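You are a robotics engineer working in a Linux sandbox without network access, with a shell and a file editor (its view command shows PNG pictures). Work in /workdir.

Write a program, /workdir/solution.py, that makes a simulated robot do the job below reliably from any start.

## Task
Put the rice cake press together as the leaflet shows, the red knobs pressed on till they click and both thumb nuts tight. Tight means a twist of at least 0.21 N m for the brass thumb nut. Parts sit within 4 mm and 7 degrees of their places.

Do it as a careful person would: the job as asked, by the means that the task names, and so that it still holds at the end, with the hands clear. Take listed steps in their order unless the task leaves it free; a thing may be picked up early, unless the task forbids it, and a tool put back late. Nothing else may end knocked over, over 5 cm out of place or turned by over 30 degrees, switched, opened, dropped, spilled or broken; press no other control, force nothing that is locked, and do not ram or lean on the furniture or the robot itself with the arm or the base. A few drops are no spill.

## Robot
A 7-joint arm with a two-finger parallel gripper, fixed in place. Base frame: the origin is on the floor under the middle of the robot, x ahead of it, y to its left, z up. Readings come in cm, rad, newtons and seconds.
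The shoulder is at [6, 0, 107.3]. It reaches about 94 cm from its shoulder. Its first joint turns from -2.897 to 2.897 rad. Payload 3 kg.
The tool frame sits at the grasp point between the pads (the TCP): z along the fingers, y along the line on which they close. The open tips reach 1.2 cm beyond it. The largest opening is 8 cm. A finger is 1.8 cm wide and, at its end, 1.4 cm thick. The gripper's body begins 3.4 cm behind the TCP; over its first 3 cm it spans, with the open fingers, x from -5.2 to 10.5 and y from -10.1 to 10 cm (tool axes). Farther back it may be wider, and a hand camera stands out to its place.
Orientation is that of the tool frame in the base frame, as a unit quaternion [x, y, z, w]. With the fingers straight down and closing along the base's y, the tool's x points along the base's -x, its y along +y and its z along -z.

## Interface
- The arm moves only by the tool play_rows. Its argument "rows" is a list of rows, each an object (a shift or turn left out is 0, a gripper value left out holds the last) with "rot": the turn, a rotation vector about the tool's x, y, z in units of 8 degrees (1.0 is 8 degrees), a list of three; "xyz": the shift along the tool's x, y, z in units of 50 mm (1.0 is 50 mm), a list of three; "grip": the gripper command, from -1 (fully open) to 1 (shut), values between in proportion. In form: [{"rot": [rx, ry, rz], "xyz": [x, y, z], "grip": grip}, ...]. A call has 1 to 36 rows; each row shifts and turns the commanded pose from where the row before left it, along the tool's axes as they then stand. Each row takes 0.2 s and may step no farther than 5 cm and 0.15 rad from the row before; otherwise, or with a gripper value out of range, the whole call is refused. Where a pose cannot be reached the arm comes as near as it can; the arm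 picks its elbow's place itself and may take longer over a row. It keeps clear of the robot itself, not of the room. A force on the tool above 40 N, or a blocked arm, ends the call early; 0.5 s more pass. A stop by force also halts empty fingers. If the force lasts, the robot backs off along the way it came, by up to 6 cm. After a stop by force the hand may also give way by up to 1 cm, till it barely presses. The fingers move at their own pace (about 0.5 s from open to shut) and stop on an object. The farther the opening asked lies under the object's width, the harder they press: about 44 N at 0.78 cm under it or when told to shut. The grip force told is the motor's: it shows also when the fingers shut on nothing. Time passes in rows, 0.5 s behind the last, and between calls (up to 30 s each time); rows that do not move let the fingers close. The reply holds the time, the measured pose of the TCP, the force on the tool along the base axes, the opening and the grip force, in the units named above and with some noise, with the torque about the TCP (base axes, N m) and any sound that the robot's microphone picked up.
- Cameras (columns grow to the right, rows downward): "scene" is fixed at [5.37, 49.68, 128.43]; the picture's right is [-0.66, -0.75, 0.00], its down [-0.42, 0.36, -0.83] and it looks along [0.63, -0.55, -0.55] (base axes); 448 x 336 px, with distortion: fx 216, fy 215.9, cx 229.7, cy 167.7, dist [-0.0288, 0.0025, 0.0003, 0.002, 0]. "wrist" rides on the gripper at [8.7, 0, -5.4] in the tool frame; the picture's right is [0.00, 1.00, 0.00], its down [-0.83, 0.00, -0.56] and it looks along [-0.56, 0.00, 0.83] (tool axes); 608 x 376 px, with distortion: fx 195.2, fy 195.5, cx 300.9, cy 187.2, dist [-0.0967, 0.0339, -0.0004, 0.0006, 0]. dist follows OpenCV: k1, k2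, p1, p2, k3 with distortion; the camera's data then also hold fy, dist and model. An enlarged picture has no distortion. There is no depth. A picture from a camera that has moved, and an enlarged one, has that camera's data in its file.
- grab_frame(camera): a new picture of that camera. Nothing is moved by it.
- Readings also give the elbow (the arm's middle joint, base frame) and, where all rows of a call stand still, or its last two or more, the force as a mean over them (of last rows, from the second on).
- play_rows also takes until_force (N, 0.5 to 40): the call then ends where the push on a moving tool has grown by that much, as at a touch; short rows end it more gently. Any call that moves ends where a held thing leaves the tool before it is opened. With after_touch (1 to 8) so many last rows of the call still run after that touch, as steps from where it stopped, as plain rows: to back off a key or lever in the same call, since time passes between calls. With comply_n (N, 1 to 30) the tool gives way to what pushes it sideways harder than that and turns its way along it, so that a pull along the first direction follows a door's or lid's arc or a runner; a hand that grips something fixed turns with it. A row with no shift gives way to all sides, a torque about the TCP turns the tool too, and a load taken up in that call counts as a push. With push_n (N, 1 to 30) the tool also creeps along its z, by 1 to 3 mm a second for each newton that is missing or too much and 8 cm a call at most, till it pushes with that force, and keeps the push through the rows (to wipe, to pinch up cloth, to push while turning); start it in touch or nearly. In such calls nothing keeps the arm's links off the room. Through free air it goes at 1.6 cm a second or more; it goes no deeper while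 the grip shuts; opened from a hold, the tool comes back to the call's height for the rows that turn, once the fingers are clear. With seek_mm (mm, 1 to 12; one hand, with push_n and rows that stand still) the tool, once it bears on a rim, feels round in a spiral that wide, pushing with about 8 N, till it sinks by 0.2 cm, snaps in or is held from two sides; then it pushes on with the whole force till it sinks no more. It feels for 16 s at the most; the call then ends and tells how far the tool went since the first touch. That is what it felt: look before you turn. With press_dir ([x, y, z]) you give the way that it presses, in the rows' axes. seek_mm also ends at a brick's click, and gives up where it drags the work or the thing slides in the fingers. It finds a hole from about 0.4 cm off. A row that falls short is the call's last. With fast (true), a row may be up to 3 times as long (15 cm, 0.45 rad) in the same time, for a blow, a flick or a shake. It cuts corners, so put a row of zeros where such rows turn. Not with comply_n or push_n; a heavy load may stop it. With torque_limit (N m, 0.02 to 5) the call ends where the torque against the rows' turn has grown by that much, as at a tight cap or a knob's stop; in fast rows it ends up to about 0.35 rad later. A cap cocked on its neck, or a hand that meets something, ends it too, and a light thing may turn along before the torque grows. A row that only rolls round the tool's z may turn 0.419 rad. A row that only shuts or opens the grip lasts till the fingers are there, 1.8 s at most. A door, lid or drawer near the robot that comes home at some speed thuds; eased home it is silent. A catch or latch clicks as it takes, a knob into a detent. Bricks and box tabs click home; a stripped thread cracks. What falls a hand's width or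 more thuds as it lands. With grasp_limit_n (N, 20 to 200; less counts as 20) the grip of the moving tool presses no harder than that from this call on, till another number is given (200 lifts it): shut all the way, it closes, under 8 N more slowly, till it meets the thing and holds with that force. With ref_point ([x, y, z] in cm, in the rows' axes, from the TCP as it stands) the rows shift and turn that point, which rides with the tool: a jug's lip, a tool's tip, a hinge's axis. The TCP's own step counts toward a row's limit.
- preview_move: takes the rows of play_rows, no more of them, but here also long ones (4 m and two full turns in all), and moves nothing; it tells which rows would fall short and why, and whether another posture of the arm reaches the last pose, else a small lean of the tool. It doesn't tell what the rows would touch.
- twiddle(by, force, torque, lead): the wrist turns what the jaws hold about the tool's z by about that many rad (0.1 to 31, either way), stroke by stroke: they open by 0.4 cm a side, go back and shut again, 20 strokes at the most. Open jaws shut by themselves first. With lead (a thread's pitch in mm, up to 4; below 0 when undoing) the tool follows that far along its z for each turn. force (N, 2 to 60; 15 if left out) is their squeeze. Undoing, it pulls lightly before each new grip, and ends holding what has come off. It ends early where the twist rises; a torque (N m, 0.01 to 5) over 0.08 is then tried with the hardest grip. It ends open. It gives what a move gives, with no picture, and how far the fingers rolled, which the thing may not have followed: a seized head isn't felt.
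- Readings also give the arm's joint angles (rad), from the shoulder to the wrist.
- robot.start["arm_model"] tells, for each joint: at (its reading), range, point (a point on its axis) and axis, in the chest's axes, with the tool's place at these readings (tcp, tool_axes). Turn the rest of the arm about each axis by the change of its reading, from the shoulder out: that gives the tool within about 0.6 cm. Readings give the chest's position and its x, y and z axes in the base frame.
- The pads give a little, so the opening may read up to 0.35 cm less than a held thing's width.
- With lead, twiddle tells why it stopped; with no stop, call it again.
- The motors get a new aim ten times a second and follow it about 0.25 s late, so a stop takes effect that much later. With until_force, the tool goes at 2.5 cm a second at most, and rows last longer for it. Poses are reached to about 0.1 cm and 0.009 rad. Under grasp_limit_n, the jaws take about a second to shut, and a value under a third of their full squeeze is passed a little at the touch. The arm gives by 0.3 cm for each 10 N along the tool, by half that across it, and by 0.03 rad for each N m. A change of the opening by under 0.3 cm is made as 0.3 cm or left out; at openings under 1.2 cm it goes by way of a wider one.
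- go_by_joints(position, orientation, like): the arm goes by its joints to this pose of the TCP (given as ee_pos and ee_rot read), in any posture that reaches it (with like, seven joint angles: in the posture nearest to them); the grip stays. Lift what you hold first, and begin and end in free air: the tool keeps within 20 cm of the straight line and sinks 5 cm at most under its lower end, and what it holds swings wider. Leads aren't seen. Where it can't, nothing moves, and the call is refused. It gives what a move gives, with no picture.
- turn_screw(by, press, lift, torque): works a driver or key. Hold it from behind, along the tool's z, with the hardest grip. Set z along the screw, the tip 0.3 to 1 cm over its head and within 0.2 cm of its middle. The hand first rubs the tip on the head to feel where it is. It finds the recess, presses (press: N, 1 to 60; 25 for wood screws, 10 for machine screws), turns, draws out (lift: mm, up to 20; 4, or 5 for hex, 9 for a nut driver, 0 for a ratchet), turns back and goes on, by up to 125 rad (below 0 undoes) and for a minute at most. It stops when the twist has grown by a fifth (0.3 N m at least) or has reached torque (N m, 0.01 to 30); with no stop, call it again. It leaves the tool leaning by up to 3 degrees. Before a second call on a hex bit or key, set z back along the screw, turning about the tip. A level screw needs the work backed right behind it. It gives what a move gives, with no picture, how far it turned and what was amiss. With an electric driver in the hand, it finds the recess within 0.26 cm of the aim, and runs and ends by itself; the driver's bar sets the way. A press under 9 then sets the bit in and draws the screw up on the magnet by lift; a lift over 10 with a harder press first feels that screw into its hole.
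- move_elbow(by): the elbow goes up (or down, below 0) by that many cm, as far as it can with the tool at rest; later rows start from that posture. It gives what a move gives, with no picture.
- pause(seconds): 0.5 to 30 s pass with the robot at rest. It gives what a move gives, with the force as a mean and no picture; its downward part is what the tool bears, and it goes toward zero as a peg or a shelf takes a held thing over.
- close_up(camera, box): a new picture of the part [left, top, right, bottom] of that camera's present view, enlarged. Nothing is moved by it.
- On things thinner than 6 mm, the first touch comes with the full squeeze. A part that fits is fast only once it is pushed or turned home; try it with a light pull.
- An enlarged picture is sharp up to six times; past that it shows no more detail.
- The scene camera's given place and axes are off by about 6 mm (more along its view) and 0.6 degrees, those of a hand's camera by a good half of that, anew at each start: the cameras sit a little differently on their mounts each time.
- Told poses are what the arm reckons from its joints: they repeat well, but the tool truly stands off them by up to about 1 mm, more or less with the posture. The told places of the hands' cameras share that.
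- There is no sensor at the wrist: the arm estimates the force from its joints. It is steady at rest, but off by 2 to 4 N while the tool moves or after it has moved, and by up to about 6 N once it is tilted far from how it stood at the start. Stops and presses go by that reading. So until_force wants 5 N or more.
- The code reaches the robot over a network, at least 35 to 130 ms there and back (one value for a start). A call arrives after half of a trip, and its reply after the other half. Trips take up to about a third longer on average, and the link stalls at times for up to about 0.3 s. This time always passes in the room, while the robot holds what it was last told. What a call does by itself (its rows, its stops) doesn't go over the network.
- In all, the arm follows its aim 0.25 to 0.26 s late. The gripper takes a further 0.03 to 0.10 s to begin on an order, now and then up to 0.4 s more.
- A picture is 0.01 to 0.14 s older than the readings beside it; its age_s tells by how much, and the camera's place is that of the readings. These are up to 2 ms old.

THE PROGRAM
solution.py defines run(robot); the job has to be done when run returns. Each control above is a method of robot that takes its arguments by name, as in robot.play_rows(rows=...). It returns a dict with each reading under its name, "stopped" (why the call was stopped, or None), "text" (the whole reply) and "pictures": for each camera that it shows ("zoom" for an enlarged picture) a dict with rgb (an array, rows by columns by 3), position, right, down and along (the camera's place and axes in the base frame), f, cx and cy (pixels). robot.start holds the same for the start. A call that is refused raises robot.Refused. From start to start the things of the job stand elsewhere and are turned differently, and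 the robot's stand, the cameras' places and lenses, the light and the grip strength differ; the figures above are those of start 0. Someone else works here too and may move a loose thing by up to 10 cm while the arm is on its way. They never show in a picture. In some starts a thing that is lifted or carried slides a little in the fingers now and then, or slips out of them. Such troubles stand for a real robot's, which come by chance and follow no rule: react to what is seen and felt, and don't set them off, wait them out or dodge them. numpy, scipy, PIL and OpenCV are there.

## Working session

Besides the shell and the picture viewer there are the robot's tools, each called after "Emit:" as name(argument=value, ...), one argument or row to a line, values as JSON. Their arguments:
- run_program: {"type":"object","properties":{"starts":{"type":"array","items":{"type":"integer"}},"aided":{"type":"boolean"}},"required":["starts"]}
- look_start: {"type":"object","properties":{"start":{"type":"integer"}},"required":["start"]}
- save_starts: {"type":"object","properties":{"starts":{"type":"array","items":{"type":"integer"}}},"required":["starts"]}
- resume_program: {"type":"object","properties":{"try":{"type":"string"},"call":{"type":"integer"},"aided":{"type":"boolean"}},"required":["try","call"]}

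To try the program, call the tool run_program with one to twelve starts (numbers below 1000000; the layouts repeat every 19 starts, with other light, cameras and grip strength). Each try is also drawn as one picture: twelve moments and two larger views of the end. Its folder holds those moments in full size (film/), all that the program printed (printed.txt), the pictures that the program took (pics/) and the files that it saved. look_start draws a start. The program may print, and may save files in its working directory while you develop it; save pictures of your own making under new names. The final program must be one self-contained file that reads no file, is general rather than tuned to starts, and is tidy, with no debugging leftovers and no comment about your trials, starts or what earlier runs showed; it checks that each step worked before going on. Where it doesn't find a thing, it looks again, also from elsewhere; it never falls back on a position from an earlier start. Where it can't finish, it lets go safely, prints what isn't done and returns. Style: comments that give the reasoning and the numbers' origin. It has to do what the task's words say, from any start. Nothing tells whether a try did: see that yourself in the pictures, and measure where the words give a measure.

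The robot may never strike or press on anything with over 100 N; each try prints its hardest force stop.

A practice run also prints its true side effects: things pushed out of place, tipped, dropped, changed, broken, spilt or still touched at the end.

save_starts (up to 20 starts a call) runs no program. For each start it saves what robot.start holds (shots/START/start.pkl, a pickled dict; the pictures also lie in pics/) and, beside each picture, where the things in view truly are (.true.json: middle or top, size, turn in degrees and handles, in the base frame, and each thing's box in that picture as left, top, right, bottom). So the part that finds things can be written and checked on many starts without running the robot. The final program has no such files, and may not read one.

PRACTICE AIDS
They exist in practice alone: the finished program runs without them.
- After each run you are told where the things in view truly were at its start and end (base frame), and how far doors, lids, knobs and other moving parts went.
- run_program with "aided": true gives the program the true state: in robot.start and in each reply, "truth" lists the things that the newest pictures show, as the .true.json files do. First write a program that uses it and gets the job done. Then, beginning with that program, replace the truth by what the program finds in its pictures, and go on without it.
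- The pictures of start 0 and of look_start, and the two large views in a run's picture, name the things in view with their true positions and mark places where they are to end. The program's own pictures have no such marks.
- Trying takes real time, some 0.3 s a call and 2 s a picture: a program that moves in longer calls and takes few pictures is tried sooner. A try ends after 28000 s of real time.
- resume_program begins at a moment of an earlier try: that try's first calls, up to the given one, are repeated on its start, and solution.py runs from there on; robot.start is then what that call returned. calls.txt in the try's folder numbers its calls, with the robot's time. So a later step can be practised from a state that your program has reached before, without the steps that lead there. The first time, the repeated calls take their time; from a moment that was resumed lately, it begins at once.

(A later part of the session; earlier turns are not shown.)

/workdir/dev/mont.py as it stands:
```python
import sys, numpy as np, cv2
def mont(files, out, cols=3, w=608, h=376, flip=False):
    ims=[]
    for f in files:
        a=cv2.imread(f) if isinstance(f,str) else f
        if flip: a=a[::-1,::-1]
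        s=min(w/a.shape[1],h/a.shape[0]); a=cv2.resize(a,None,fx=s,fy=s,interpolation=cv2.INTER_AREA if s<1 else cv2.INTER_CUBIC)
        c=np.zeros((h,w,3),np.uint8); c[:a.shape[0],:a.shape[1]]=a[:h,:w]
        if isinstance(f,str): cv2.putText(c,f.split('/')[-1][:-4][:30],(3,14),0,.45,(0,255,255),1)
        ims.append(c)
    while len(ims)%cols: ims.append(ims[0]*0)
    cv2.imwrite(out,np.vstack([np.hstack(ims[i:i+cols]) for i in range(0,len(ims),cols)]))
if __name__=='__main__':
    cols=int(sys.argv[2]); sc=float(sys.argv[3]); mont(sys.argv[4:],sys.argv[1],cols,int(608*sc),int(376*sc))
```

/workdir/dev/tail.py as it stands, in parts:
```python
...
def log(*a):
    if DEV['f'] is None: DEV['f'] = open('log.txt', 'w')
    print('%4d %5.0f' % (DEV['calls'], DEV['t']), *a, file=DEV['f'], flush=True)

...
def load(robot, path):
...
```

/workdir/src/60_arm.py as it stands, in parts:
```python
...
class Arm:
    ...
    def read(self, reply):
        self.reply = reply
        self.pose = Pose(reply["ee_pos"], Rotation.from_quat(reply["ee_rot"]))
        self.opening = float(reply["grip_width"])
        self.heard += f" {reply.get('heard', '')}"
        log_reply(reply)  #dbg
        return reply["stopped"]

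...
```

```bash
cd /workdir; python3 dev/mont.py v/m.png 4 0.55 runs/033_start1/fits/0262_see*.jpg runs/033_start1/fits/0267_see*.jpg runs/033_start3/fits/0274_see*.jpg runs/033_start3/fits/0279_see*.jpg runs/033_start8/fits/0256_see*.jpg runs/033_start8/fits/0261_see*.jpg runs/033_start10/fits/030[0-4]_see*.jpg runs/033_start10/fits/0307_see*.jpg; cat src/40_fit.py
```

```text
# ---------------------------------------------------------------- measuring things by their edges

# An edge is a row of points, each with the edge's direction, the direction across it and the
# colour mix that falls off that way: an array of shape (points, 4, 3) in the part's own frame.

def rim(radius, z, mix=ANY, x=0.0, hole=False):
    angles = np.linspace(0, 2 * np.pi, int(np.clip(30 * radius, 24, 60)), endpoint=False)
    out = np.stack([np.cos(angles), np.sin(angles), 0 * angles], 1)
    return np.stack([radius * out + [x, 0, z], np.cross(UP, out), -out if hole else out, 0 * out + mix], 1)


def straight(start, end, out, mix=ANY, spacing=0.25):
    start, end = np.array(start, float), np.array(end, float)
    length = np.linalg.norm(end - start)
    points = np.linspace(start, end, max(3, int(length / spacing)))
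    return np.stack(np.broadcast_arrays(points, (end - start) / length, np.array(out, float), mix), 1)


def flanks(radius, low, high, eye, mix=ANY):
    """The two outlines of an upright cylinder as seen from `eye`."""
    away = np.hypot(eye[0], eye[1])
    if away < radius + 2.0:
        return np.zeros((0, 4, 3))
    spacing = 0.08 * np.linalg.norm(eye - high * UP) / away     # even in the picture, however steep the view
    outs = [heading(bearing(eye) + side * np.degrees(np.arccos(radius / away))) for side in (-1, 1)]
    return np.vstack([straight(radius * o + low * UP, radius * o + high * UP, o, mix, spacing) for o in outs])


def facing(edges, eye):
    """How far the wall under each point of a top edge is turned to the eye, as a slope."""
    sight = eye - edges[:, 0]
    return (sight * edges[:, 2]).sum(1) / np.abs(sight[:, 2])


def slab_edges(kind, eye):
    length, width, top, holes = SLABS[kind]
    mix = {"plate": GREEN, "press bar": YELLOW}.get(kind, ANY)
    x, y = length / 2, width / 2
    edges = np.vstack([straight([0.2 - x, s * y, top], [x - 0.2, s * y, top], [0, s, 0], mix, 0.6) for s in (-1, 1)]
                      + [straight([s * x, 0.2 - y, top], [s * x, y - 0.2, top], [s, 0, 0], mix) for s in (-1, 1)])
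    # Where a wall shows, its foot makes a second edge close by; so only edges over a hidden wall
    # count. Small holes are dark all over and count whole.
    edges = [edges[facing(edges, eye) < 0.01]]
    for at, radius in holes:
        hole = rim(radius, top, BRIGHT if radius < 1 else mix, at, hole=True)
        edges.append(hole if radius < 1 else hole[facing(hole, eye) < 0.01])
    return np.vstack(edges)


def edges_of(kind, eye):
    """The edges of a part that show from `eye`, which is given in the part's frame."""
    if kind in SLABS:
        return slab_edges(kind, eye)
    if kind == "cup":                       # one of the plate's large holes, from the plate's underside
        return rim(2.447, 1.0, GREEN, hole=True)
    if kind == "pin":                       # all that shows of a tamper under the press bar
        return np.vstack([rim(0.2, 7.4), rim(0.4, 7.15)])
    if kind == "ring":
        return np.vstack([rim(2.39, 2.4), rim(2.19, 2.4)])
    if kind == "tamper":
        return np.vstack([rim(2.12, 1.6), rim(0.9, 5.0), rim(0.2, 7.4), flanks(2.12, 0.2, 1.5, eye),
                          flanks(0.4, 5.6, 7.0, eye)])
    if kind == "stem":                      # all that shows clearly of a tamper in its ring
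        return np.vstack([rim(0.9, 5.0), rim(0.2, 7.4), flanks(0.9, 3.6, 4.9, eye), flanks(0.4, 5.6, 7.0, eye)])
    if kind == "tube":
        return np.vstack([rim(0.8, 10.41), rim(0.46, 10.41), flanks(0.8, 0.2, 10.2, eye)])
    if kind == "knob":
        # Its top is rounded by 0.35 cm; the outline lies where the line of sight grazes that.
        crown, foot = rim(0.74, 1.55, RED), rim(1.07, 0.03, RED)
        crown = crown[facing(crown, eye) < 0.02]
        crown[:, 2] -= facing(crown, eye)[:, None] * UP
        crown[:, 2] /= np.linalg.norm(crown[:, 2], axis=1, keepdims=True)
        crown[:, 0] += 0.35 * crown[:, 2]
        return np.vstack([crown, crown, foot[facing(foot, eye) > 0.02], flanks(1.09, 0.1, 1.4, eye, RED)])
    if kind == "nut":
        return np.vstack([rim(1.4, 1.6), rim(0.4, 1.6, BRIGHT, hole=True)])
    if kind == "wheel":                     # a nut on its post, which fills the hole
        foot = rim(1.45, 0.62, YELLOW)
        return np.vstack([rim(1.42, 1.6), foot[facing(foot, eye) > 0.02], flanks(1.47, 0.7, 1.5, eye, YELLOW)])
    return np.vstack([rim(0.3, 16.2), rim(0.4, 16.1)])      # a post's flat tip and its chamfer


class Trace:
    """The edges of a part at a supposed pose, laid over one picture."""

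    def __init__(self, view, kind, pose):
        edges = edges_of(kind, pose.inv().apply(view.place))
        edges = edges[view.holds(pose.apply(edges[:, 0]))]
        self.view, self.points, self.mix = view, edges[:, 0], edges[:, 3]
        self.pixels, along, out = (view.project(pose.apply(self.points + 0.01 * d))
                                   for d in (0, edges[:, 1], edges[:, 2]))
        across = (along - self.pixels)[:, ::-1] * [1, -1]
        across *= np.where((across * (out - self.pixels)).sum(1) < 0, -1, 1)[:, None]
        self.across = across / (np.linalg.norm(across, axis=1)[:, None] + 1e-9)
        self.grain = view.grain(pose.apply(self.points))
        self.found = np.zeros(len(edges), bool)

    def fall(self, change):
        """How well a change of colour (points, samples, 3) suits each point."""
        signed = np.einsum("psc,pc->ps", change, self.mix)
        return np.where(self.mix.any(1)[:, None], signed, np.linalg.norm(change, axis=2) * 0.6)

    def score(self, pose, shifts, step):
        """For each shift of the part, how much of an edge lies under the points."""
        blur = max(0.8, 0.6 * step / np.median(self.grain))
        image = cv2.GaussianBlur(self.view.image, (0, 0), blur)
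        pixels = self.view.project(pose.apply(self.points)[:, None] + shifts)
        side = 1.2 * blur * self.across[:, None]
        fall = self.fall(sample(image, pixels - side) - sample(image, pixels + side))
        return (fall / (np.abs(fall) + 0.2)).sum(0)

    def snap(self, reach):
        """Moves each point to the best edge within `reach` of it, the nearer the better."""
        span = np.maximum(reach / self.grain, 2.5)
        ticks = np.linspace(-1.5, 1.5, 61)
        offsets = span[:, None] * ticks
        profile = sample(self.view.image, self.pixels[:, None] + offsets[..., None] * self.across[:, None])
        sigma = max(0.9 / np.median(span), 0.08) / 0.05
        fall = self.fall(-2.5 * sigma * ndimage.gaussian_filter1d(profile, sigma, axis=1, order=1))
        peak = (fall >= np.roll(fall, 1, 1)) & (fall > np.roll(fall, -1, 1)) & (np.abs(ticks) <= 1)
        best = (np.sqrt(np.maximum(fall, 0)) * peak * np.exp(-ticks ** 2)).argmax(1).clip(1, 59)
        rows = np.arange(len(best))
        a, b, c = (fall[rows, best + k] for k in (-1, 0, 1))
        between = np.clip((c - a) / (2 * (2 * b - a - c) + 1e-9), -1, 1)
        self.pixels = self.pixels + (span * (ticks[best] + 0.05 * between))[:, None] * self.across
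        self.found = peak[rows, best] & (b > 0.05)      # the table's grain stays under 0.05
        return self

    def misses(self, pose):
        """How far each edge that was found lies from the part's own."""
        miss = ((self.view.project(pose.apply(self.points)) - self.pixels) * self.across).sum(1)
        return (miss * self.grain)[self.found]

    def support(self, pose):
        """The share of the part's edges that the picture bears out."""
        near = np.abs(self.misses(pose)) < np.maximum(0.025, self.grain[self.found])
        return near.sum() / max(len(self.points), 20)


def shifts_in(first, second, half, step):
    ticks = np.arange(-half, half + step / 2, step)
    return (ticks[:, None, None] * first + ticks[None, :, None] * second).reshape(-1, 3)


def fit(views, kind, pose, free, shifts=None, step=0.05, reaches=(0.1, 0.06, 0.04)):
    """Fits a part's edges to pictures; returns its pose and how well they bear it out.

    `free` numbers the shifts and turns (in the part's axes) that may change. `shifts`, spaced by
    `step`, are tried first, since the edges are followed only as far as the first of `reaches`.
    """
    traces = [trace for trace in (Trace(view, kind, pose) for view in views) if len(trace.points) > 10]
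    if not traces:
        return pose, 0.0
    if shifts is not None:
        score = sum(trace.score(pose, shifts, step) for trace in traces)
        # Along a plain edge any shift scores alike; the smallest is taken.
        pose = pose.shifted(shifts[(score * (1 - 0.1 * np.linalg.norm(shifts, axis=1))).argmax()])
    basis = np.eye(6)[list(free)]
    for reach in reaches:
        traces = [trace.snap(reach) for trace in (Trace(view, kind, pose) for view in views) if len(trace.points) > 10]
        if sum(trace.found.sum() for trace in traces) < 12:
            return pose, 0.0

        def misses(x):
            # The last terms hold still whatever the edges leave open.
            moved = pose.nudged(x @ basis)
            return np.concatenate([trace.misses(moved) for trace in traces] + [0.05 * x])

        pose = pose.nudged(least_squares(misses, np.zeros(len(basis)), loss="cauchy", f_scale=reach / 4,
                                         x_scale="jac", max_nfev=8).x @ basis)
    return pose, float(np.mean([trace.support(pose) for trace in traces]))


def calibrate(views, mount, plate):
    """Finds how the camera sits on the hand from pictures of the resting plate taken all round it.

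    Returns the mount, the plate's pose and the support of the worst picture.
    """
    basis = np.eye(6)[[0, 1, 5]]

    def placed(x):
        for view in views:
            view.camera = view.tool * mount.nudged(x[:6])
        return plate.nudged(x[6:] @ basis)

    for reach in (1.4, 0.7, 0.3, 0.15, 0.08):
        placed(np.zeros(9))
        traces = [Trace(view, "plate", plate).snap(reach) for view in views]

        def misses(x):
            moved = placed(x)
            return np.concatenate([trace.misses(moved) for trace in traces] + [0.01 * x])

        x = least_squares(misses, np.zeros(9), loss="cauchy", f_scale=reach / 4, x_scale="jac", max_nfev=15).x
        plate, mount = placed(x), mount.nudged(x[:6])
    return mount, plate, min(trace.support(plate) for trace in traces)
```

View /workdir/v/m.png

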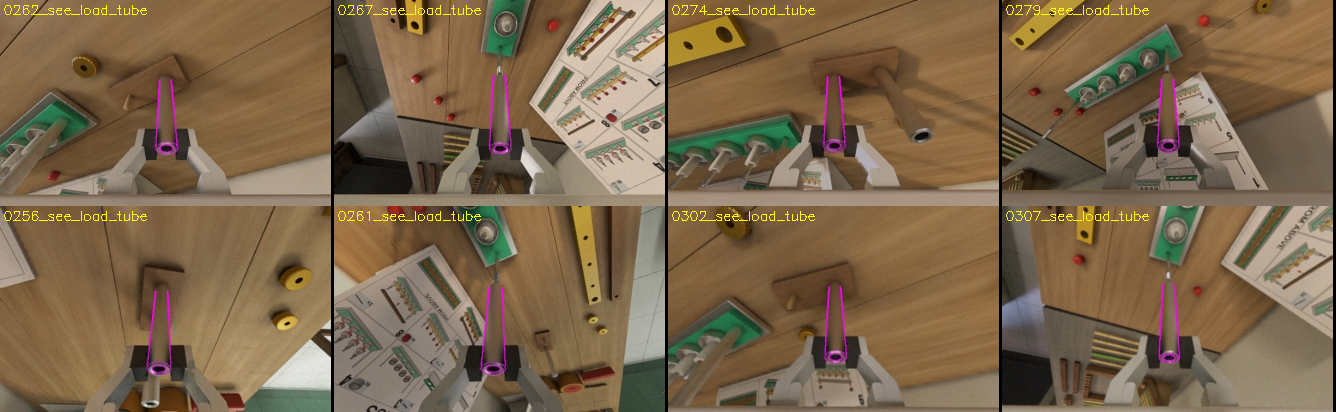

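```bash
cd /workdir; F='seen |settled|slab |travel'; grep -v -E "$F" runs/033_start7/log.txt | grep -E "hold|shift|home|after|=====" | awk '$1<470' | awk '{$2=""; print}' | paste -sd' ' | sed 's/===== /\n/g' | sed 's/[0-9]*  hold/|/g; s/[0-9]*  shift/sh/g; s/[0-9]*  home/home/g; s/[0-9]*  after/after/g' | cut -c1-260;  grep -v -E "$F" runs/033_start1/log.txt | grep -B3 "top bar has" | cut -c1-200 | head -12;  grep -v -E "$F" runs/033_start8/log.txt | grep -B2 "post of" | cut -c1-200
```

```text
28  found [('base', 1.0), ('plate', 1.0), ('press bar', 1.0), ('top bar', 1.0), ('ring', 0.97), ('ring', 1.0), ('ring', 0.76), ('ring', 0.76), ('tamper', 0.85), ('tamper', 0.88), ('tamper', 0.94), ('tamper', 0.91), ('tube', 0.78), ('tube', 0.71), ('knob', 0.96
plate0 | plate [-0.02 0.01 0.01] -0.0 0.99 5.96 | plate [-0. 0. -0.02] -0.2 0.94 5.96 sh 0.03 home plate 0.0 0.03 [-1.7, -2.7, 2.0] after plate [ 0. -0.04 -0.05] 0.92 57  
ring0 | ring [ 0.1 0.02 -0.01] 0.3 0.88 4.72 | ring [-0.07 0.01 0.02] 0.2 0.88 4.72 sh 0.01 home ring 0.0 0.04 [0.8, 0.1, 0.5] after ring [-0. 0.01 0.02] 0.82 76  
ring1 | ring [ 0.17 0.01 -0.08] -0.9 0.92 4.64 | ring [-0.12 0.02 0.06] 0.3 0.88 4.64 sh 0.02 home ring 0.0 0.05 [-0.9, -2.5, 3.4] after ring [ 0. -0.04 -0. ] 0.83 101  
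ring2 | ring [ 0.39 0.01 -0.11] -1.6 0.84 4.68 | ring [-0.12 -0.01 0.08] 0.7 0.91 4.68 sh 0.02 home ring 0.0 0.35 [-0.7, -2.3, 0.7] after ring [ 0. -0.07 0.24] 0.6 123  
ring3 | ring [ 0.21 0.01 -0.14] -1.7 0.91 4.72 | ring [ 0.01 -0.01 0. ] -0.2 0.68 4.72 sh 0.01 home ring 0.0 0.41 [-0.3, -1.9, 0.5] | ring [-0.23 0. 0.44] -0.4 0.65 4.72 sh 0.12 SLID | ring [ 0.17 0.01 -0.07] 0.2 0.82 4.72 | ring [-0.02 -0. 0. ] -0.8 0.73 4.72
tamper0 | tamper [0.02 0.01 0.08] 0.6 0.81 1.68 | tamper [ 0.04 -0.01 -0.96] 0.3 0.8 1.64 sh 0.6 SLID home tamper 0.0 0.06 [-1.0, -3.1, 3.1] after tamper [0. 0.03 0.11] 0.9 212  
tamper1 | tamper [0.07 0.02 0.03] 0.5 0.82 1.68 | tamper [-0.09 0. 0.06] 0.8 0.83 1.68 sh 0.04 home tamper 0.0 0.03 [-0.1, -1.6, 1.1] after tamper [0. 0.14 0.1 ] 0.78 231  
tamper2 | tamper [0.09 0. 0.01] 0.1 0.8 1.68 | tamper [-0.1 0.01 0.06] 1.1 0.83 1.68 sh 0.04 home tamper 0.0 0.06 [-1.3, -1.4, -1.2] after tamper [ 0. -0.01 0.11] 0.83 252  
tamper3 | tamper [ 0.04 0. -0. ] 0.3 0.81 1.68 | tamper [-0.01 -0. 0.01] 0.0 0.78 1.68 sh 0.01 home tamper 0.0 0.06 [-1.3, -0.8, 1.3] after tamper [ 0. -0.02 0.05] 0.77 275  
tube0 | tube [ 0.1 0.03 -0.06] 0.4 0.85 1.52 | tube [ 0.11 -0.01 0.02] -0.8 0.77 1.52 sh 0.04 home tube 0.8 -0.02 [-0.3, -1.3, -0.1] after tube [-0. -0.06 0.15] 0.87 298  
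tube1 | tube [ 0.29 0. -0.09] -0.7 0.69 1.44 | tube [-0.29 0.02 0. ] 1.7 0.88 1.44 sh 0.11 home tube 0.6 -0.0 [0.6, 0.1, 0.4] after tube [ 0. 0.02 -0.07] 0.84 323  
pressbar0 | press bar [0.07 0.02 0.02] -0.1 0.86 3.16 | press bar [-0.06 -0.01 0.04] 0.2 0.86 3.16 sh 0.04 home press bar 0.0 0.25 [-0.2, -3.8, 1.4] after press bar [0. 0.01 0.07] 0.74 367  
knob0 | knob [ 0.06 0.01 -0.02] 0.0 0.85 2.08 | knob [ 0.02 -0.02 -0.02] 0.0 0.86 2.08 sh 0.02 home knob 0.0 0.2 [-0.7, -2.3, 0.4] after knob [0. 0.05 0.08] 0.97 394  
knob1 | knob [ 0.06 -0. 0.01] 0.0 0.91 2.04 | knob [ 0.05 0.02 -0.04] 0.0 0.87 2.04 sh 0.02 home knob 0.0 0.21 [-1.3, -1.8, 5.6] after knob [0. 0.04 0.06] 0.99 418  
knob2 | knob [0.1 0.01 0.04] 0.0 0.81 2.08 | knob [ 0.02 -0.01 -0.01] 0.0 0.88 2.08 sh 0.01 home knob 0.0 0.17 [-1.5, -3.1, 5.3] after knob [-0. -0.06 0.14] 0.58 442  
knob3 | knob [ 0.11 -0.01 0.01] 0.0 0.86 2.04 | knob [ 0.02 0.03 -0.28] 0.0 0.94 2.04 sh 0.19 SLID home knob 0.0 0.15 [-0.6, -2.0, 5.2] after knob [0. 0.04 0.08] 0.91 467  
topbar0
 495   828 grasp top bar 84 0 30.4
 496   833    !  [28.93, 28.54, 75.95] [2.5, 3.0, -0.4] 3.23 {'stops so far': '1, the hardest at 47 N'}
 497   833 last look [-1.19 -0.06  0.  ] 0.57
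 497   833 TROUBLE the top bar has moved [28.93 28.54 75.95] 3.23
--
 511   857 grasp top bar 84 0 30.4
 512   861    !  [28.93, 28.62, 75.93] [1.9, -0.2, 0.8] 3.23 {'stops so far': '1, the hardest at 47 N'}
 513   861 last look [-1.24 -0.07  0.  ] 0.54
 513   861 TROUBLE the top bar has moved [28.93 28.62 75.93] 3.23
--
 527   886 grasp top bar 84 0 30.4
 528   890    !  [28.94, 28.6, 75.95] [1.2, 1.5, 0.1] 3.17 {'stops so far': '1, the hardest at 47 N'}
  34    65 measured post [57.19 42.23 73.  ] [-0.03  0.1 ] 0.69 from [-5.3 -6.1 12. ]
  36    68 measured post [78.48 20.55 73.  ] [-0.07  0.08] 0.4 from [-5.2 -6.  12.1]
  36    68 TROUBLE a post of the press is not where it was [67.59 20.87 96.59] 5.98
```

```bash
cd /workdir; ls runs/033_start1/fits | grep topbar | grep jpg | head -4;  python3 dev/mont.py v/m.png 3 0.7 $(ls runs/033_start1/fits/*take_topbar.jpg | head -2) runs/033_start2/fits/0113_measure*.jpg $(ls runs/033_start8/fits/*measure_post.jpg | head -2) runs/033_start7/fits/0153*.jpg
```

```text
0495_locate_topbar.jpg
0497_take_topbar.jpg
0511_locate_topbar.jpg
0513_take_topbar.jpg
```

View /workdir/v/m.png

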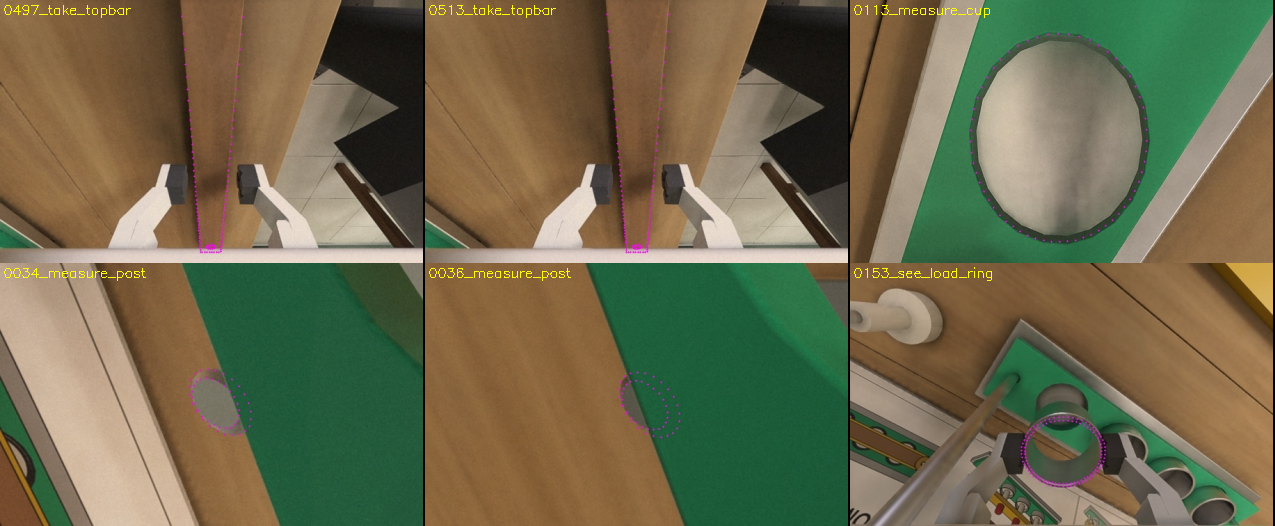

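```bash
cd /workdir; cat dev/lib.py; cat src/20_view.py | sed -n 1,110p; grep -v -E "seen |slab " runs/033_start8/log.txt | sed -n 12,48p | cut -c1-170
```

```text
import glob, pickle, sys, os, json, time
sys.path.insert(0,'/workdir/dev')
from truth import truth
from mont import mont
log=lambda *a: print(*a)
for f in sorted(glob.glob('/workdir/src/*.py')): exec(compile(open(f).read(),f,'exec'),globals())
np.set_printoptions(suppress=True,linewidth=200,precision=3)
S=[0,1,3,4,5,7,8,9,11,14,15,18]
M0=Pose([8.66,0,-5.37],Rotation.from_matrix(np.array([[0,1,0],[-.827,0,-.5622],[-.5622,0,.827]]).T))
def survey(s): return pickle.load(open(f'/workdir/runs/010_start{s}/survey.pkl','rb'))
def frame(s):
    g=[t for t in truth(s) if 'green' in t['name']][0]; c=np.array(g['centre']); y=g['yaw']+90
    if heading(y)@c<0: y+=180
    return c,wrap(y)
def show(img): return (img*np.array([160,120,76])).clip(0,255).astype(np.uint8)[...,::-1].copy()
def mkview(p,r,mount,wood):
    t=told_pose(p)*M0.inv()
    if r is not None: t=Pose(r['ee_pos'],t.turn)
    return View(p,t*mount,wood,t)
def overlay(v,kind,pose,k=1):
    im=show(v.image); im=cv2.resize(im,None,fx=k,fy=k,interpolation=cv2.INTER_CUBIC); t=Trace(v,kind,pose)
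    for p in t.pixels: cv2.circle(im,tuple(np.round((p+.5)*k-.5).astype(int).tolist()),1,(255,0,255),-1)
    return im
def unslim(d):
    v=View.__new__(View); v.__dict__.update(d); v.image=d['image'].astype(np.float32)/80
    v.camera=Pose(d['camera'][0],Rotation.from_quat(d['camera'][1])); v.tool=Pose(d['tool'][0],Rotation.from_quat(d['tool'][1])); return v
def views(run,tag,i=0): return [unslim(d) for d in pickle.load(open(sorted(glob.glob(f'/workdir/runs/{run}/views/*{tag}*.pkl'))[i],'rb'))]
def UN(p): return Pose(p[0],Rotation.from_quat(p[1]))
def state(run,name='plate0'): return pickle.load(open(f'/workdir/runs/{run}/state/{name}.pkl','rb'))
def loadfit(f):
    v,kind,p0,p1,s=pickle.load(open(f,'rb')); return unslim(v),kind,UN(p0),UN(p1),s


# ---------------------------------------------------------------- pictures

# Colour mixes that are zero on the table's wood in light or shade, once a picture is divided by
# the wood's colour. Being linear, they keep an edge where it is under blur.
WHITE = np.array([-1.0, 0.0, 1.0], np.float32)
GREEN = np.array([-1.0, 1.0, 0.0], np.float32)
RED = -GREEN
YELLOW = np.array([0.5, 0.5, -1.0], np.float32)
BRIGHT = np.array([1.0, 1.0, 1.0], np.float32) / 3
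ANY = np.zeros(3, np.float32)               # stands for a change of any colour, either way


def sample(image, pixels):
    pixels = np.clip(pixels, -9, 9999).astype(np.float32)
    return cv2.remap(image, pixels[..., 0], pixels[..., 1], cv2.INTER_LINEAR, borderMode=cv2.BORDER_REPLICATE)


def told_pose(picture):
    axes = np.stack([picture[name] for name in ("right", "down", "along")], 1)
    return Pose(picture["position"], Rotation.from_matrix(axes))


def wood_colour(rgb):
    """The table's colour in a picture: the commonest brown."""
    px = cv2.blur(np.asarray(rgb, np.float32), (3, 3))[::3, ::3].reshape(-1, 3) + 1.0
    hue = np.log(px[:, :2] / px[:, 1:])
    brown = (hue[:, 0] > 0.12) & (hue[:, 0] < 0.6) & (hue[:, 1] > 0.22) & (hue[:, 1] < 0.85) & (px[:, 1] > 40)
    if brown.sum() < 200:
        return np.array([160.0, 120.0, 76.0], np.float32)
    px, hue = px[brown], hue[brown]
    middle = np.median(hue, axis=0)
    for _ in range(4):
        near = np.linalg.norm(hue - middle, axis=1) < 0.06
        if near.any():
            middle = hue[near].mean(axis=0)
    return np.median(px[near] if near.any() else px, axis=0).astype(np.float32)


def exposure(image):
    """How bright the table comes out in this picture, since the camera sets its own exposure."""
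    px = image[::4, ::4].reshape(-1, 3)
    bright = px @ BRIGHT
    table = np.ptp(px, axis=1) < 0.12 * bright
    return float(np.clip(np.percentile(bright[table], 60), 0.6, 1.4)) if table.mean() > 0.1 else 1.0


class View:
    """A picture, scaled by the table's colour, with the pose of its camera (right, down, along)."""

    def __init__(self, picture, camera, wood, tool=None):
        self.image = np.asarray(picture["rgb"], np.float32) / wood
        self.image /= exposure(self.image)
        self.camera = camera
        self.tool = tool                    # where the hand stood, if the camera rides on it
        self.focal = np.array([picture["f"], picture.get("fy", picture["f"])], float)
        self.centre = np.array([picture["cx"], picture["cy"]], float)
        self.dist = picture.get("dist")

    @property
    def place(self):
        return self.camera.place

    def slopes(self, points):
        d = (points - self.place) @ self.camera.turn.as_matrix()
        return d[..., :2] / np.maximum(d[..., 2:], 1e-3)

    def project(self, points):
        s = self.slopes(points)
        if self.dist is not None:
            s = np.clip(s, -5.0, 5.0)
            k1, k2, p1, p2, _ = self.dist
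            x, y = s[..., 0], s[..., 1]
            r2 = x * x + y * y
            k = 1 + k1 * r2 + k2 * r2 * r2
            s = np.stack([x * k + 2 * p1 * x * y + p2 * (r2 + 2 * x * x),
                          y * k + 2 * p2 * x * y + p1 * (r2 + 2 * y * y)], -1)
        return self.centre + self.focal * s

    def grain(self, points):
        """The size of a pixel at these points."""
        return ((points - self.place) @ self.camera.axis(2)) / self.focal[0]

    def holds(self, points, margin=2.0):
        """Which points lie within the picture's frame."""
        uv = self.project(points)
        size = np.array(self.image.shape[1::-1])
        return ((uv > margin) & (uv < size - 1 - margin) & (np.abs(self.slopes(points)) < 2.0)).all(-1)

    def shows(self, points):
        """Which points lie in the picture and above the part of it that the fingers take up."""
        seen = self.holds(points)
        return seen if self.tool is None else seen & (self.slopes(points)[..., 1] < 0.24)

    def colours(self, points):
        """The picture's colours at a two-dimensional array of points."""
        return sample(self.image, self.project(points))


class Plan:
    """A level plane as seen from straight above, each place from the view most nearly over it."""

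    def __init__(self, views, middle, z, half, step):
        self.step = step
        self.corner = at_height(middle, z) - [half, half, 0.0]
        ticks = np.arange(0.0, 2 * half + step / 2, step, dtype=np.float32)
        self.points = self.corner + np.stack([*np.meshgrid(ticks, ticks), np.zeros((len(ticks),) * 2)], -1)
        self.image = np.ones(self.points.shape, np.float32)
        self.slant = np.full(self.points.shape[:2], np.inf)
  20    36 travel [40.19 51.08 91.21] -68 floor 91.2
  22    38 mount [ 3.82 -3.52  5.83] [1.61 2.43 5.42] 0.975
  22    38 leaflet [(array([-28.73,  13.65,   0.  ]), -2, 42)]
  22    38 found [('base', 1.0), ('plate', 1.0), ('press bar', 1.0), ('top bar', 1.0), ('ring', 0.82), ('ring', 0.75), ('ring', 0.83), ('ring', 0.75), ('tamper', 0.89), (
  22    38 ===== plate0
  22    38 travel [46.58 47.04 94.64] -5 floor 91.2
  24    51 located plate [41.61 42.8  73.  ] -45.96 1.0
  24    51 grasp plate 84 0 48.4
  24    51 travel [41.61 42.8  75.7 ] 84 floor 77.2
  26    56 last look [-0.03 -0.07  0.  ] 0.84
  27    57 settled 1 0.081
  29    60 settled 1 0.05
  30    61 gripped plate 5.98 26.1
  31    61 hold plate [-0.   -0.01 -0.03] 0.0 0.99 5.98
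  32    62 travel [46.17 42.49 96.49] 88 floor 75.9
  34    65 measured post [57.19 42.23 73.  ] [-0.03  0.1 ] 0.69 from [-5.3 -6.1 12. ]
  34    65 travel [67.5  20.83 96.49] 116 floor 96.5
  36    68 measured post [78.48 20.55 73.  ] [-0.07  0.08] 0.4 from [-5.2 -6.  12.1]
  36    68 TROUBLE a post of the press is not where it was [67.59 20.87 96.59] 5.98
  38    70 hold plate [-0.01  0.   -0.01] -0.1 0.95 5.98
  38    70 shift 0.02 
  38    70 travel [41.64 42.77 75.45] 84 floor 90.5
  40    77 aside plate [41.61 42.8  73.  ] 0.08
  42    79 travel [  7.1   67.9  107.21] 45 floor 77.8
  44    84 travel [ 22.54  61.58 107.21] 59 floor 107.2
  46    86 travel [ 37.82  45.75 107.21] 79 floor 107.1
  48    89 travel [ 53.1   29.92 107.21] 102 floor 107.2
  50    91 travel [ 68.38  14.1  107.21] 121 floor 107.2
  52    94 travel [46.58 47.01 94.64] -5 floor 94.6
  54   111 located plate [41.64 42.75 73.  ] -45.87 1.0
  54   111 grasp plate 84 0 48.4
  54   111 travel [41.64 42.75 75.7 ] 84 floor 77.2
  56   116 last look [-0.01 -0.02  0.  ] 0.88
  56   116 settled 0 0.045
  59   120 settled 2 0.054
  60   121 gripped plate 5.98 25.5
  61   121 hold plate [ 0.08 -0.02 -0.02] -0.0 0.99 5.98
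```

```bash
cd /workdir; python3 - <<'E'
import re,glob
for s in range(12):
    L=open(f'runs/033_start{s}/log.txt').read().splitlines(); out=[]; cur=''
    for l in L:
        t=l[11:]
        if t.startswith('aim ring'): cur='tw%s t%s'%tuple(t.split()[2:4])
        elif t.startswith('measured cup'): sup=t.split('from')[0].split()[-1]
        elif t.startswith('thread ring'): cur+=' s'+sup+' L'+t.split()[4]
        elif t.startswith('SOUGHT ring'): cur+=' S'+re.sub(r'\s+',' ',t[12:].split(']')[0])+']'
        elif t.startswith('home ring'): cur+=' H'+t.split()[3]
        elif t.startswith('after ring'): out.append(cur+' A'+t.split(']')[0].split()[-1]); cur=''
        elif 'ring sticks' in t: out.append(cur+' STICK')
    print(s,' | '.join(out))
E
grep -h "settled" runs/033_start*/log.txt | awk '{c[$4]++} END{for(k in c) printf "%s:%s ", k, c[k]}'; echo; grep -h -E "thread (tamper|knob|nut|top bar|plate)" runs/033_start*/log.txt | awk '{k=$4; l=0; for(i=1;i<NF;i++) if($i=="left") l=$(i+1); n[k]++; if(l>0.2) c[k]++} END{for(k in n) print k, n[k], c[k]+0}'; grep -h "press [0-9]" runs/033_start*/log.txt | awk '{c[$4]++} END{for(k in c) printf "%s:%s ", k, c[k]}'; grep -h " twist \[" runs/033_start*/log.txt
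```

```text
0 tw129 t15 s0.55 L0.08 H0.09 A-0.01 | tw-21 t0 s0.87 L0.02 H0.05 A-0.05 | tw-40 t0 s0.83 L-0.11 H0.07 A-0.11 | tw-34 t15 s0.68 L-0.02 H0.06 A-0.04
1 tw120 t15 s0.8 L-0.02 H0.04 A0.08 | tw103 t0 s0.72 L-0.03 H0.05 A0.01 | tw115 t0 s0.65 L0.03 H0.1 A0.07 | tw55 t-22 s0.9 L0.42 S[ 0.06 0.04 -0.12] H-0.05 A0.02
2 tw128 t15 s0.65 L0.27 S[0.14 0.15 0.17] H0.17 A0.02 | tw129 t0 s0.57 L0.04 H0.05 A0.03
3 tw114 t15 s0.57 L0.01 H0.08 A0.04 | tw119 t0 s0.69 L0.07 H0.03 A0.02 | tw119 t0 s0.65 L0.07 H0.04 A0.05 | tw47 t-22 s0.72 L0.08 H0.09 A-0.06
4 tw39 t15 s0.67 L-0.04 H0.04 A-0.04 | tw129 t0 s0.67 L-0.0 H0.1 A0.05 | tw118 t0 s0.67 L0.04 H0.06 A0.04 | tw-38 t15 s0.68 L-0.03 H0.05 A0.
5 tw112 t15 s0.72 L-0.01 H0.06 A-0.03 | tw118 t0 s0.77 L0.01 H0.07 A0.06 | tw107 t0 s0.97 L0.02 H0.08 A-0. | tw42 t-30 s0.73 L0.06 H0.08 A0.23
6 tw34 t15 s0.68 L-0.04 H0.05 A-0.01 | tw33 t0 s0.73 L0.13 H0.05 A0.01 | tw33 t0 s0.72 L-0.02 H0.1 A-0.04 | tw-45 t15 s0.7 L0.03 H0.04 A-0.04
7 tw102 t15 s0.6 L0.05 H0.04 A0.02 | tw108 t0 s0.7 L-0.04 H0.05 A-0. | tw108 t0 s0.73 L0.38 S[-0.11 -0.03 0.3 ] H0.35 A0.24 | tw25 t-15 s0.7 L0.38 S[-0.21 -0.02 0.42] H0.41 STICK | tw-54 t8 s0.7 L0.27 S[ 0.22 -0.19 0.23] H0.28 A-0.08
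8 tw57 t15 s0.77 L0.07 H0.05 A0. | tw-15 t0 s0.82 L-0.01 H0.08 A0.01 | tw-10 t0 s0.7 L0.08 H0.06 A-0.05 | tw157 t-8 s0.75 L-0.01 H0.07 A0.06
9 tw120 t15 s0.75 L0.29 S[ 0.04 -0.09 0.03] H0.07 A0. | tw-96 t0 s0.95 L-0.05 H0.04 A-0.06 | tw-91 t0 s0.8 L0.0 H0.06 A-0.05 | tw-43 t15 s0.75 L0.03 H0.05 A-0.07
10 tw114 t15 s0.7 L-0.06 H0.01 A-0.07 | tw126 t0 s0.85 L0.02 H0.08 A0.04 | tw121 t0 s0.92 L-0.02 H0.08 A-0.02 | tw50 t-15 s0.78 L0.04 H0.08 A-0.04
11 
0:301 1:166 2:70 3:23 4:17 5:7 6:11 7:3 9:1 
nut 10 3
tamper 38 0
plate 24 0
knob 20 0
top 9 2
25.0:1 20.0:10 10.0:20 15.0:20  629  1185 twist [0.09, 0.04, 0.05, -0.05, 0.23, 0.2, 0.52, 0.5]
 676  1389 twist [-0.08, -0.04, -0.05, 0.0, 0.51, 0.41, 0.46, 0.36]
 566  1030 twist [-0.21, -0.17, -0.19, -0.07, -0.03, 0.26, 0.3, 0.1]
 625  1258 twist [-0.06, -0.16, -0.05, -0.15, 0.14, 0.29, 0.12, 0.09]
 551  1052 twist [0.26, 0.12, 0.1, 0.07, 0.39, 0.45, 0.44, 0.41]
 611  1283 twist [0.03, 0.13, 0.21, 0.32, 0.51, 0.66, 0.47, 0.33]
 544  1104 twist [-0.06, -0.08, 0.1, 0.05, 0.61, 0.34, 0.5, 0.51]
 640  1428 twist [0.14, -0.06, -0.01, 0.03, 0.53, 0.56, 0.65, 0.55]
 542  1059 twist [0.08, 0.04, 0.06, 0.05, 0.48, 0.54, 0.3, 0.45]
 591  1270 twist [0.04, 0.08, 0.07, 0.08, 0.27, 0.29, 0.4, 0.35]
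```

```bash
cd /workdir; sed -n 110,180p src/20_view.py; cat src/45_find.py
```

```text
        self.slant = np.full(self.points.shape[:2], np.inf)
        for view in views:
            slant = np.linalg.norm(self.points[..., :2] - view.place[:2], axis=-1) / (view.place[2] - z)
            better = view.shows(self.points) & (slant < self.slant)
            self.image[better] = view.colours(self.points)[better]
            self.slant[better] = slant[better]
        self.seen = np.isfinite(self.slant)
        self.bright = self.image @ BRIGHT

    def hue(self, mix):
        """How much of a colour each place has, whatever its light."""
        return (self.image @ mix) / (self.bright + 0.1)

    def point(self, col, row):
        return self.corner + [col * self.step, row * self.step, 0.0]

    def sample(self, field, points):
        cells = (np.asarray(points)[..., :2] - self.corner[:2]) / self.step
        return ndimage.map_coordinates(field.astype(np.float32), [cells[..., 1], cells[..., 0]], order=1)

    def kernel(self, inner, outer):
        n = int(outer / self.step) + 1
        r = np.hypot(*np.mgrid[-n:n + 1, -n:n + 1]) * self.step
        return ((r >= inner) & (r <= outer)).astype(np.uint8)

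    def around(self, field, inner, outer):
        """The mean of a field over a ring about each place."""
        kernel = self.kernel(inner, outer).astype(np.float32)
        return cv2.filter2D(field.astype(np.float32), -1, kernel / kernel.sum())

    def opened(self, mask, radius):
        return cv2.morphologyEx(mask.astype(np.uint8), cv2.MORPH_OPEN, self.kernel(0, radius))

    def closed(self, mask, radius):
        return cv2.morphologyEx(mask.astype(np.uint8), cv2.MORPH_CLOSE, self.kernel(0, radius))

    def peaks(self, score, least, apart):
        """Places and scores of the local maxima; a flat top counts by its middle."""
        score = np.where(self.seen, score, 0).astype(np.float32)
        size = 2 * int(apart / self.step) + 1
        top = (score > least) & (score > cv2.dilate(score, np.ones((size, size), np.uint8)) - 0.02)
        count, labels, _, middles = cv2.connectedComponentsWithStats(top.astype(np.uint8))
        found = sorted(((float(score[labels == i].max()), *middles[i]) for i in range(1, count)), reverse=True)
        kept = []
        for value, col, row in found:
            if all(flat_distance(self.point(col, row), p) > apart for p, _ in kept):
                kept.append((self.point(col, row), value))
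        return kept

    def patches(self, mask):
        """Middle, yaw, length, width and area of each patch of a mask."""
        for outline in cv2.findContours(mask.astype(np.uint8), cv2.RETR_EXTERNAL, cv2.CHAIN_APPROX_SIMPLE)[0]:
            (col, row), (a, b), yaw = cv2.minAreaRect(outline)
            yield (self.point(col, row), yaw if a > b else yaw + 90, (max(a, b) + 1) * self.step,
                   (min(a, b) + 1) * self.step, cv2.contourArea(outline) * self.step ** 2)

    def wood(self):
        return self.seen & (np.abs(self.hue(WHITE)) < 0.22) & (np.abs(self.hue(GREEN)) < 0.22)

    def neutral(self):
        """White plastic, paper and bare steel."""
        return (self.hue(WHITE) > 0.24) & (np.abs(self.hue(GREEN) - 0.15) < 0.2)

    def brassy(self):
        """Yellow paint and brass, which glints greenish pale."""
        green = self.hue(GREEN)
        return (self.hue(YELLOW) + 1.5 * green > 0.25) & (green < 0.35) & (self.hue(WHITE) < 0.15)


# ---------------------------------------------------------------- finding things

def slab_guesses(plan, kind):
    """Poses at which a flat part may lie in a plan taken at about the height of its top."""
    length, width = SLABS[kind][:2]
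    if kind == "top bar":
        return top_bar_guesses(plan)
    if kind == "plate":
        mask = plan.closed(plan.hue(GREEN) > 0.45, 0.6)
    elif kind == "press bar":
        mask = plan.opened(plan.closed(plan.brassy(), 0.3), 0.6)
    else:
        mask = plan.opened(plan.neutral(), 2.5)
    return [standing(at_height(middle, TABLE), yaw) for middle, yaw, a, b, area in plan.patches(mask)
            if abs(a - length) < 5 and abs(b - width) < 0.4 * width and area > 0.6 * length * width]


def top_bar_guesses(plan):
    """Its wood is much like the table's, so it is known by two dark holes with a redder strip between."""
    bright = plan.around(plan.bright, 0, 0.25)
    dark = 1 - bright / (cv2.erode(bright, plan.kernel(0.7, 0.9)) + 0.02)
    red = np.clip(plan.hue(RED), -0.2, 0.3)
    guesses = []
    for (a, _), (b, _) in itertools.combinations(plan.peaks(dark * (plan.around(plan.wood(), 0.7, 0.9) > 0.5), 0.5, 1.0), 2):
        if abs(flat_distance(a, b) - 2 * POST_X[1]) < 0.7:
            left, strip, right = (plan.sample(red, np.linspace(a, b, 30) + y * heading(bearing(b - a) + 90)) for y in (-2.2, 0, 2.2))
            contrast = np.percentile(strip - np.minimum(left, right), 20)
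            if contrast > 0.025:
                guesses.append(standing(at_height((a + b) / 2, TABLE), bearing(b - a)))
    return guesses


def best_fit(views, kind, guesses, least):
    """The pose of a flat part, from the guess that its edges bear out best, or None."""
    fits = [fit([view for view in views if view.holds(guess.place)], kind, guess, (0, 1, 5),
                shifts_in(guess.axis(0), guess.axis(1), 1.5, 0.25), 0.25, (0.5, 0.25, 0.12)) for guess in guesses]
    pose, support = max(fits, key=lambda found: found[1], default=(None, 0.0))
    log("slab", kind, [round(f[1], 2) for f in fits])  #dbg
    return pose if support > least else None


def find_table(plan):
    """The outline of the wooden top, which the things on it may cut into several patches."""
    outlines = cv2.findContours(plan.opened(plan.wood(), 2.0), cv2.RETR_EXTERNAL, cv2.CHAIN_APPROX_SIMPLE)[0]
    large = [outline for outline in outlines if cv2.contourArea(outline) * plan.step ** 2 > 150]
    return (plan.corner[:2] + cv2.convexHull(np.vstack(large))[:, 0] * plan.step).astype(np.float32)


def depth_in(outline, place):
    return cv2.pointPolygonTest(outline, (float(place[0]), float(place[1])), True)


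def find_leaflet(plan, base, table):
    """The foot of the white sheet that stands on the table, as a pose with y toward its back, and its width."""
    on_base = (np.abs(base.inv().apply(plan.points)[..., :2]) < np.array(SLABS["base"][:2]) / 2 + 0.7).all(-1)
    on_table = cv2.fillConvexPoly(np.zeros(on_base.shape, np.uint8), ((table - plan.corner[:2]) / plan.step).astype(np.int32), 1)
    printed = plan.seen & ~plan.wood() & ~on_base & (on_table > 0) & (plan.around(plan.neutral(), 0, 4.0) > 0.2)
    paper = plan.opened(ndimage.binary_fill_holes(printed), 2.6)
    outline = max(cv2.findContours(paper, cv2.RETR_EXTERNAL, cv2.CHAIN_APPROX_NONE)[0], key=cv2.contourArea, default=None)
    if outline is None or cv2.contourArea(outline) * plan.step ** 2 < 100:
        return None
    points = np.array([plan.point(*cell) for cell in outline[:, 0]])
    # The foot is the straight stretch of the outline that lies foremost.
    backs = [heading(base.yaw + 90 + turn) for turn in np.arange(-50, 50, 0.5)]
    back = max(backs, key=lambda back: (points @ back < (points @ back).min() + 0.5).sum())
    foot = points[points @ back < (points @ back).min() + 0.7]
    along = foot @ np.cross(back, UP)
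    # Rounding the mask took 1 cm off each end; what is short of the sheet's 41 cm may lie on either side.
    width = np.ptp(along) + 2.0
    middle = (foot[along.argmin()] + foot[along.argmax()]) / 2
    middle += back * (np.median(foot @ back) - middle @ back)
    return standing(at_height(middle, TABLE), bearing(back) - 90), max(width, 82.0 - width)


def find_clutter(plan):
    """Points on the outline of large red things, such as the tape dispenser, which is under 8 cm high."""
    outlines = cv2.findContours(plan.opened(plan.hue(RED) > 0.35, 0.8), cv2.RETR_EXTERNAL, cv2.CHAIN_APPROX_NONE)[0]
    return np.array([at_height(plan.point(*cell), TABLE + z) for outline in outlines for cell in outline[::8, 0]
                     for z in (2.0, 5.0, 8.0) if cv2.contourArea(outline) * plan.step ** 2 > 25]).reshape(-1, 3)


def ring_score(plan):
    # The wall mirrors the table; only the rim shows, as a thin pale circle round a dark floor.
    white = plan.image @ WHITE
    rim = cv2.morphologyEx(white, cv2.MORPH_TOPHAT, plan.kernel(0, 0.35))
    circle = plan.around(np.clip(rim / 0.12, 0, 1), 2.3 - 0.1, 2.3 + 0.1)
    return circle * (plan.around(white, 0, 1.7) < 0.2)


def tamper_score(plan):
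    white = plan.neutral() & (plan.bright > 0.8)
    inside, outside = plan.around(white, 0.6, 2.0), plan.around(white, 2.5, 3.1)
    return (inside - outside) * (plan.around(plan.bright, 0.6, 2.0) > 1.15 * plan.around(plan.bright, 2.5, 3.1))


def tube_score(plan):
    # The mouth is a pale ring round a dark bore.
    pale = np.clip(plan.image @ WHITE / 0.25, 0, 1) * (plan.hue(GREEN) < 0.45)
    bore = plan.around(plan.bright, 0, 0.3) / (plan.around(plan.bright, 0.55, 0.75) + 0.02)
    steel = plan.around(plan.brassy(), 0.55, 1.0) < 0.4
    return (plan.around(pale, 0.55, 0.75) - 0.7 * plan.around(pale, 1.1, 1.5)) * (bore < 0.5) * steel


def knob_score(plan):
    red = plan.hue(RED) > 0.6
    return plan.around(red, 0, 1.1) - 2 * plan.around(red, 1.9, 2.5) - plan.around(plan.neutral(), 1.9, 2.5) / 2


def nut_score(plan):
    brass = plan.brassy()
    return plan.around(brass, 0.6, 1.4) - 2 * plan.around(brass, 2.0, 2.5)


# round parts: how many there are, their score, and the height of what it looks for
ROUND = {"ring": (4, ring_score, 2.4), "tamper": (4, tamper_score, 1.3), "tube": (2, tube_score, 10.5),
         "knob": (4, knob_score, 1.0), "nut": (2, nut_score, 1.2)}


def find_round(view, kind, foot, middle, half, possible):
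    """The upright round parts of a kind that a view shows at `possible` places, as (place, score)."""
    _, score, height = ROUND[kind]
    above = view.place[2] - foot - height
    step = float(np.clip(above / view.focal[0], 0.06, 0.13))
    plan = Plan([view], middle, foot + height, half, step)
    whole = plan.around(plan.seen, 0, 2.5 if kind in ("ring", "tamper") else 1.5) > 0.97
    for place, value in plan.peaks(score(plan) * whole, 0.4, 2.0):
        if possible(place):
            # Colours alone mislead: a nut that mirrors a lamp looks like a tube's mouth, but for its edges.
            place = at_height(place, foot)
            pose, support = fit([view], kind, standing(place), (0, 1), shifts_in(X, Y, 0.5, 0.1), 0.1, (0.2, 0.1))
            if support + 0.4 * value > 0.84:
                yield (place if kind in ("ring", "tube") else pose.place), support
```

```bash
cd /workdir; cat dev/truth.py; python3 - <<'E'
import json,pickle
d=json.load(open('/workdir/shots/0/pics/000_wrist.true.json')) if __import__('os').path.exists('/workdir/shots/0/pics/000_wrist.true.json') else None
print(str(d)[:700])
s=pickle.load(open('/workdir/shots/0/start.pkl','rb'))
for j in s['arm_model']['joints'] if 'joints' in s['arm_model'] else [s['arm_model']]: print(j)
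E
cat dev/e1.py | head -30; grep -h -m3 "" runs/032*/log.txt | cut -c1-600 | head -5
```

```text
import json, numpy as np
def truth(s):
    th={}
    for c in ('scene','wrist'):
        for t in json.load(open(f'/workdir/shots/{s%19}/pics/000_{c}.true.json'))['things']:
            th[(t['name'],tuple(t['centre']))]=t
    return list(th.values())
if __name__=='__main__':
    for s in range(19):
        l=sorted([(round(float(np.hypot(t['centre'][0]-6,t['centre'][1])),1),round(float(np.linalg.norm(np.array(t['centre'])-[6,0,107.3])),1),t['name'].split()[-1]) for t in truth(s)],reverse=True)
        print(s,[x for x in l if x[0]>77],[x for x in l if x[2]=='base'])
{'time_s': 0.0, 'things': [{'name': 'press base', 'centre': [74.3, -4.4, 81.1], 'size': [35.0, 8.5, 16.2], 'yaw': -88.0, 'tilt': 0, 'foot_top_z': [73.0, 89.2], 'box': [334, 236, 498, 315]}, {'name': 'green mould plate', 'centre': [63.3, -2.3, 73.5], 'size': [33.6, 6.0, 1.0], 'yaw': 90.0, 'tilt': 0, 'foot_top_z': [73.0, 74.0], 'box': [350, 211, 490, 233]}, {'name': 'yellow press bar', 'centre': [55.6, -3.2, 73.6], 'size': [33.6, 3.2, 1.2], 'yaw': -87.0, 'tilt': 0, 'foot_top_z': [73.0, 74.2], 'box': [353, 186, 505, 209]}, {'name': 'wooden top bar', 'centre': [49.5, -6.3, 73.6], 'size': [33.6, 2.4, 1.2], 'yaw': -93.0, 'tilt': 0, 'foot_top_z': [73.0, 74.2], 'box': [342, 162, 502, 184]}, {'name':
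{'at': [-0.72937, -0.21974, -0.03578, 2.46301, -0.00977, 0.89815, -0.758], 'range': [[-2.86234, 2.86234], [-1.72788, 1.72788], [-2.86234, 2.86234], [0.10472, 3.03687], [-2.86234, 2.86234], [-0.57596, 3.12414], [-3.64774, 2.07694]], 'point': [[6.0, 0.0, 0.0], [6.0, 0.0, 0.0], [0.86, 4.59, 30.84], [6.67, -0.99, 32.64], [32.16, -25.23, 15.17], [32.16, -25.23, 15.17], [38.55, -31.28, 4.47]], 'axis': [[0.0, 0.0, 1.0], [0.6664, 0.7456, 0.0], [-0.1625, 0.1452, 0.976], [0.6919, 0.7219, 0.0078], [0.5681, -0.5377, -0.623], [0.6875, 0.7262, 0.0001], [0.0002, 0.0, -1.0]], 'slides': [False, False, False, False, False, False, False], 'tcp': [38.55, -31.28, -5.53], 'tool_axes': [[-1.0, 0.0001, -0.0002], [0.0001, 1.0, 0.0], [0.0002, 0.0, -1.0]]}

def run(robot):
    job = Job(robot); arm = job.arm
    arm.follow(swing(arm.pose, Pose(at_height(SHOULDER + 55 * heading(-30), 105), hand_down(-30 + 150, -10)))[1:], rest=2)
    res = []; n = 0
    def planar(tool):
        z = tool.axis(2); inward = SHOULDER - (tool.place - WRIST[0] * z); l = tool.turn.inv().apply(inward)
        return wrap(np.degrees(np.arctan2(l[1], l[0])), -135)
    def test(goal):
        nonlocal n
        top = within_reach(goal.shifted(8 * UP))
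        way = swing(arm.pose, top)[::2] + [top, goal]
        steps = [a.inv() * b for a, b in zip(way, way[1:])]
        rows = [{"xyz": (s.place / 5).tolist(), "rot": (s.turn.as_rotvec(degrees=True) / 8).tolist()} for s in steps]
        r = robot.preview_move(rows=rows); n += 1
        if n in (1, 8): log({k: v for k, v in r.items() if k != 'pictures'})
        return r['text']
    def at(tw, tilt, sp):
        d = 95.0
        while span(Pose(at_height(SHOULDER + d * heading(-30), 75.5), hand_down(-30 + tw, tilt))) > sp: d -= .02
        return Pose(at_height(SHOULDER + d * heading(-30), 75.5), hand_down(-30 + tw, tilt))
    for tw, tilt, sp in [(180, -48, s) for s in (70, 71, 71.3, 71.5, 71.7, 71.9, 72.1, 72.4)] + [(tw, tilt, sp) for tw in (90, 120, 150, 195, 205, 215, 222) for tilt in (-22, -38, -50) for sp in (64, 69, 71.4)]:
        g = at(tw, tilt, sp); t = test(g)
        log(tw, tilt, sp, 'planar', round(planar(g)), 'roll', round(wrist_roll(g)), t[:170].replace('\n', ' | '))
   0     5 {'stopped': None, 'text': 'every row is in reach', 'every row is in reach': ''}
   0     5 180 -48 70 planar 180 roll 0 every row is in reach
   0     5 180 -48 71 planar 180 roll 0 every row is in reach
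```

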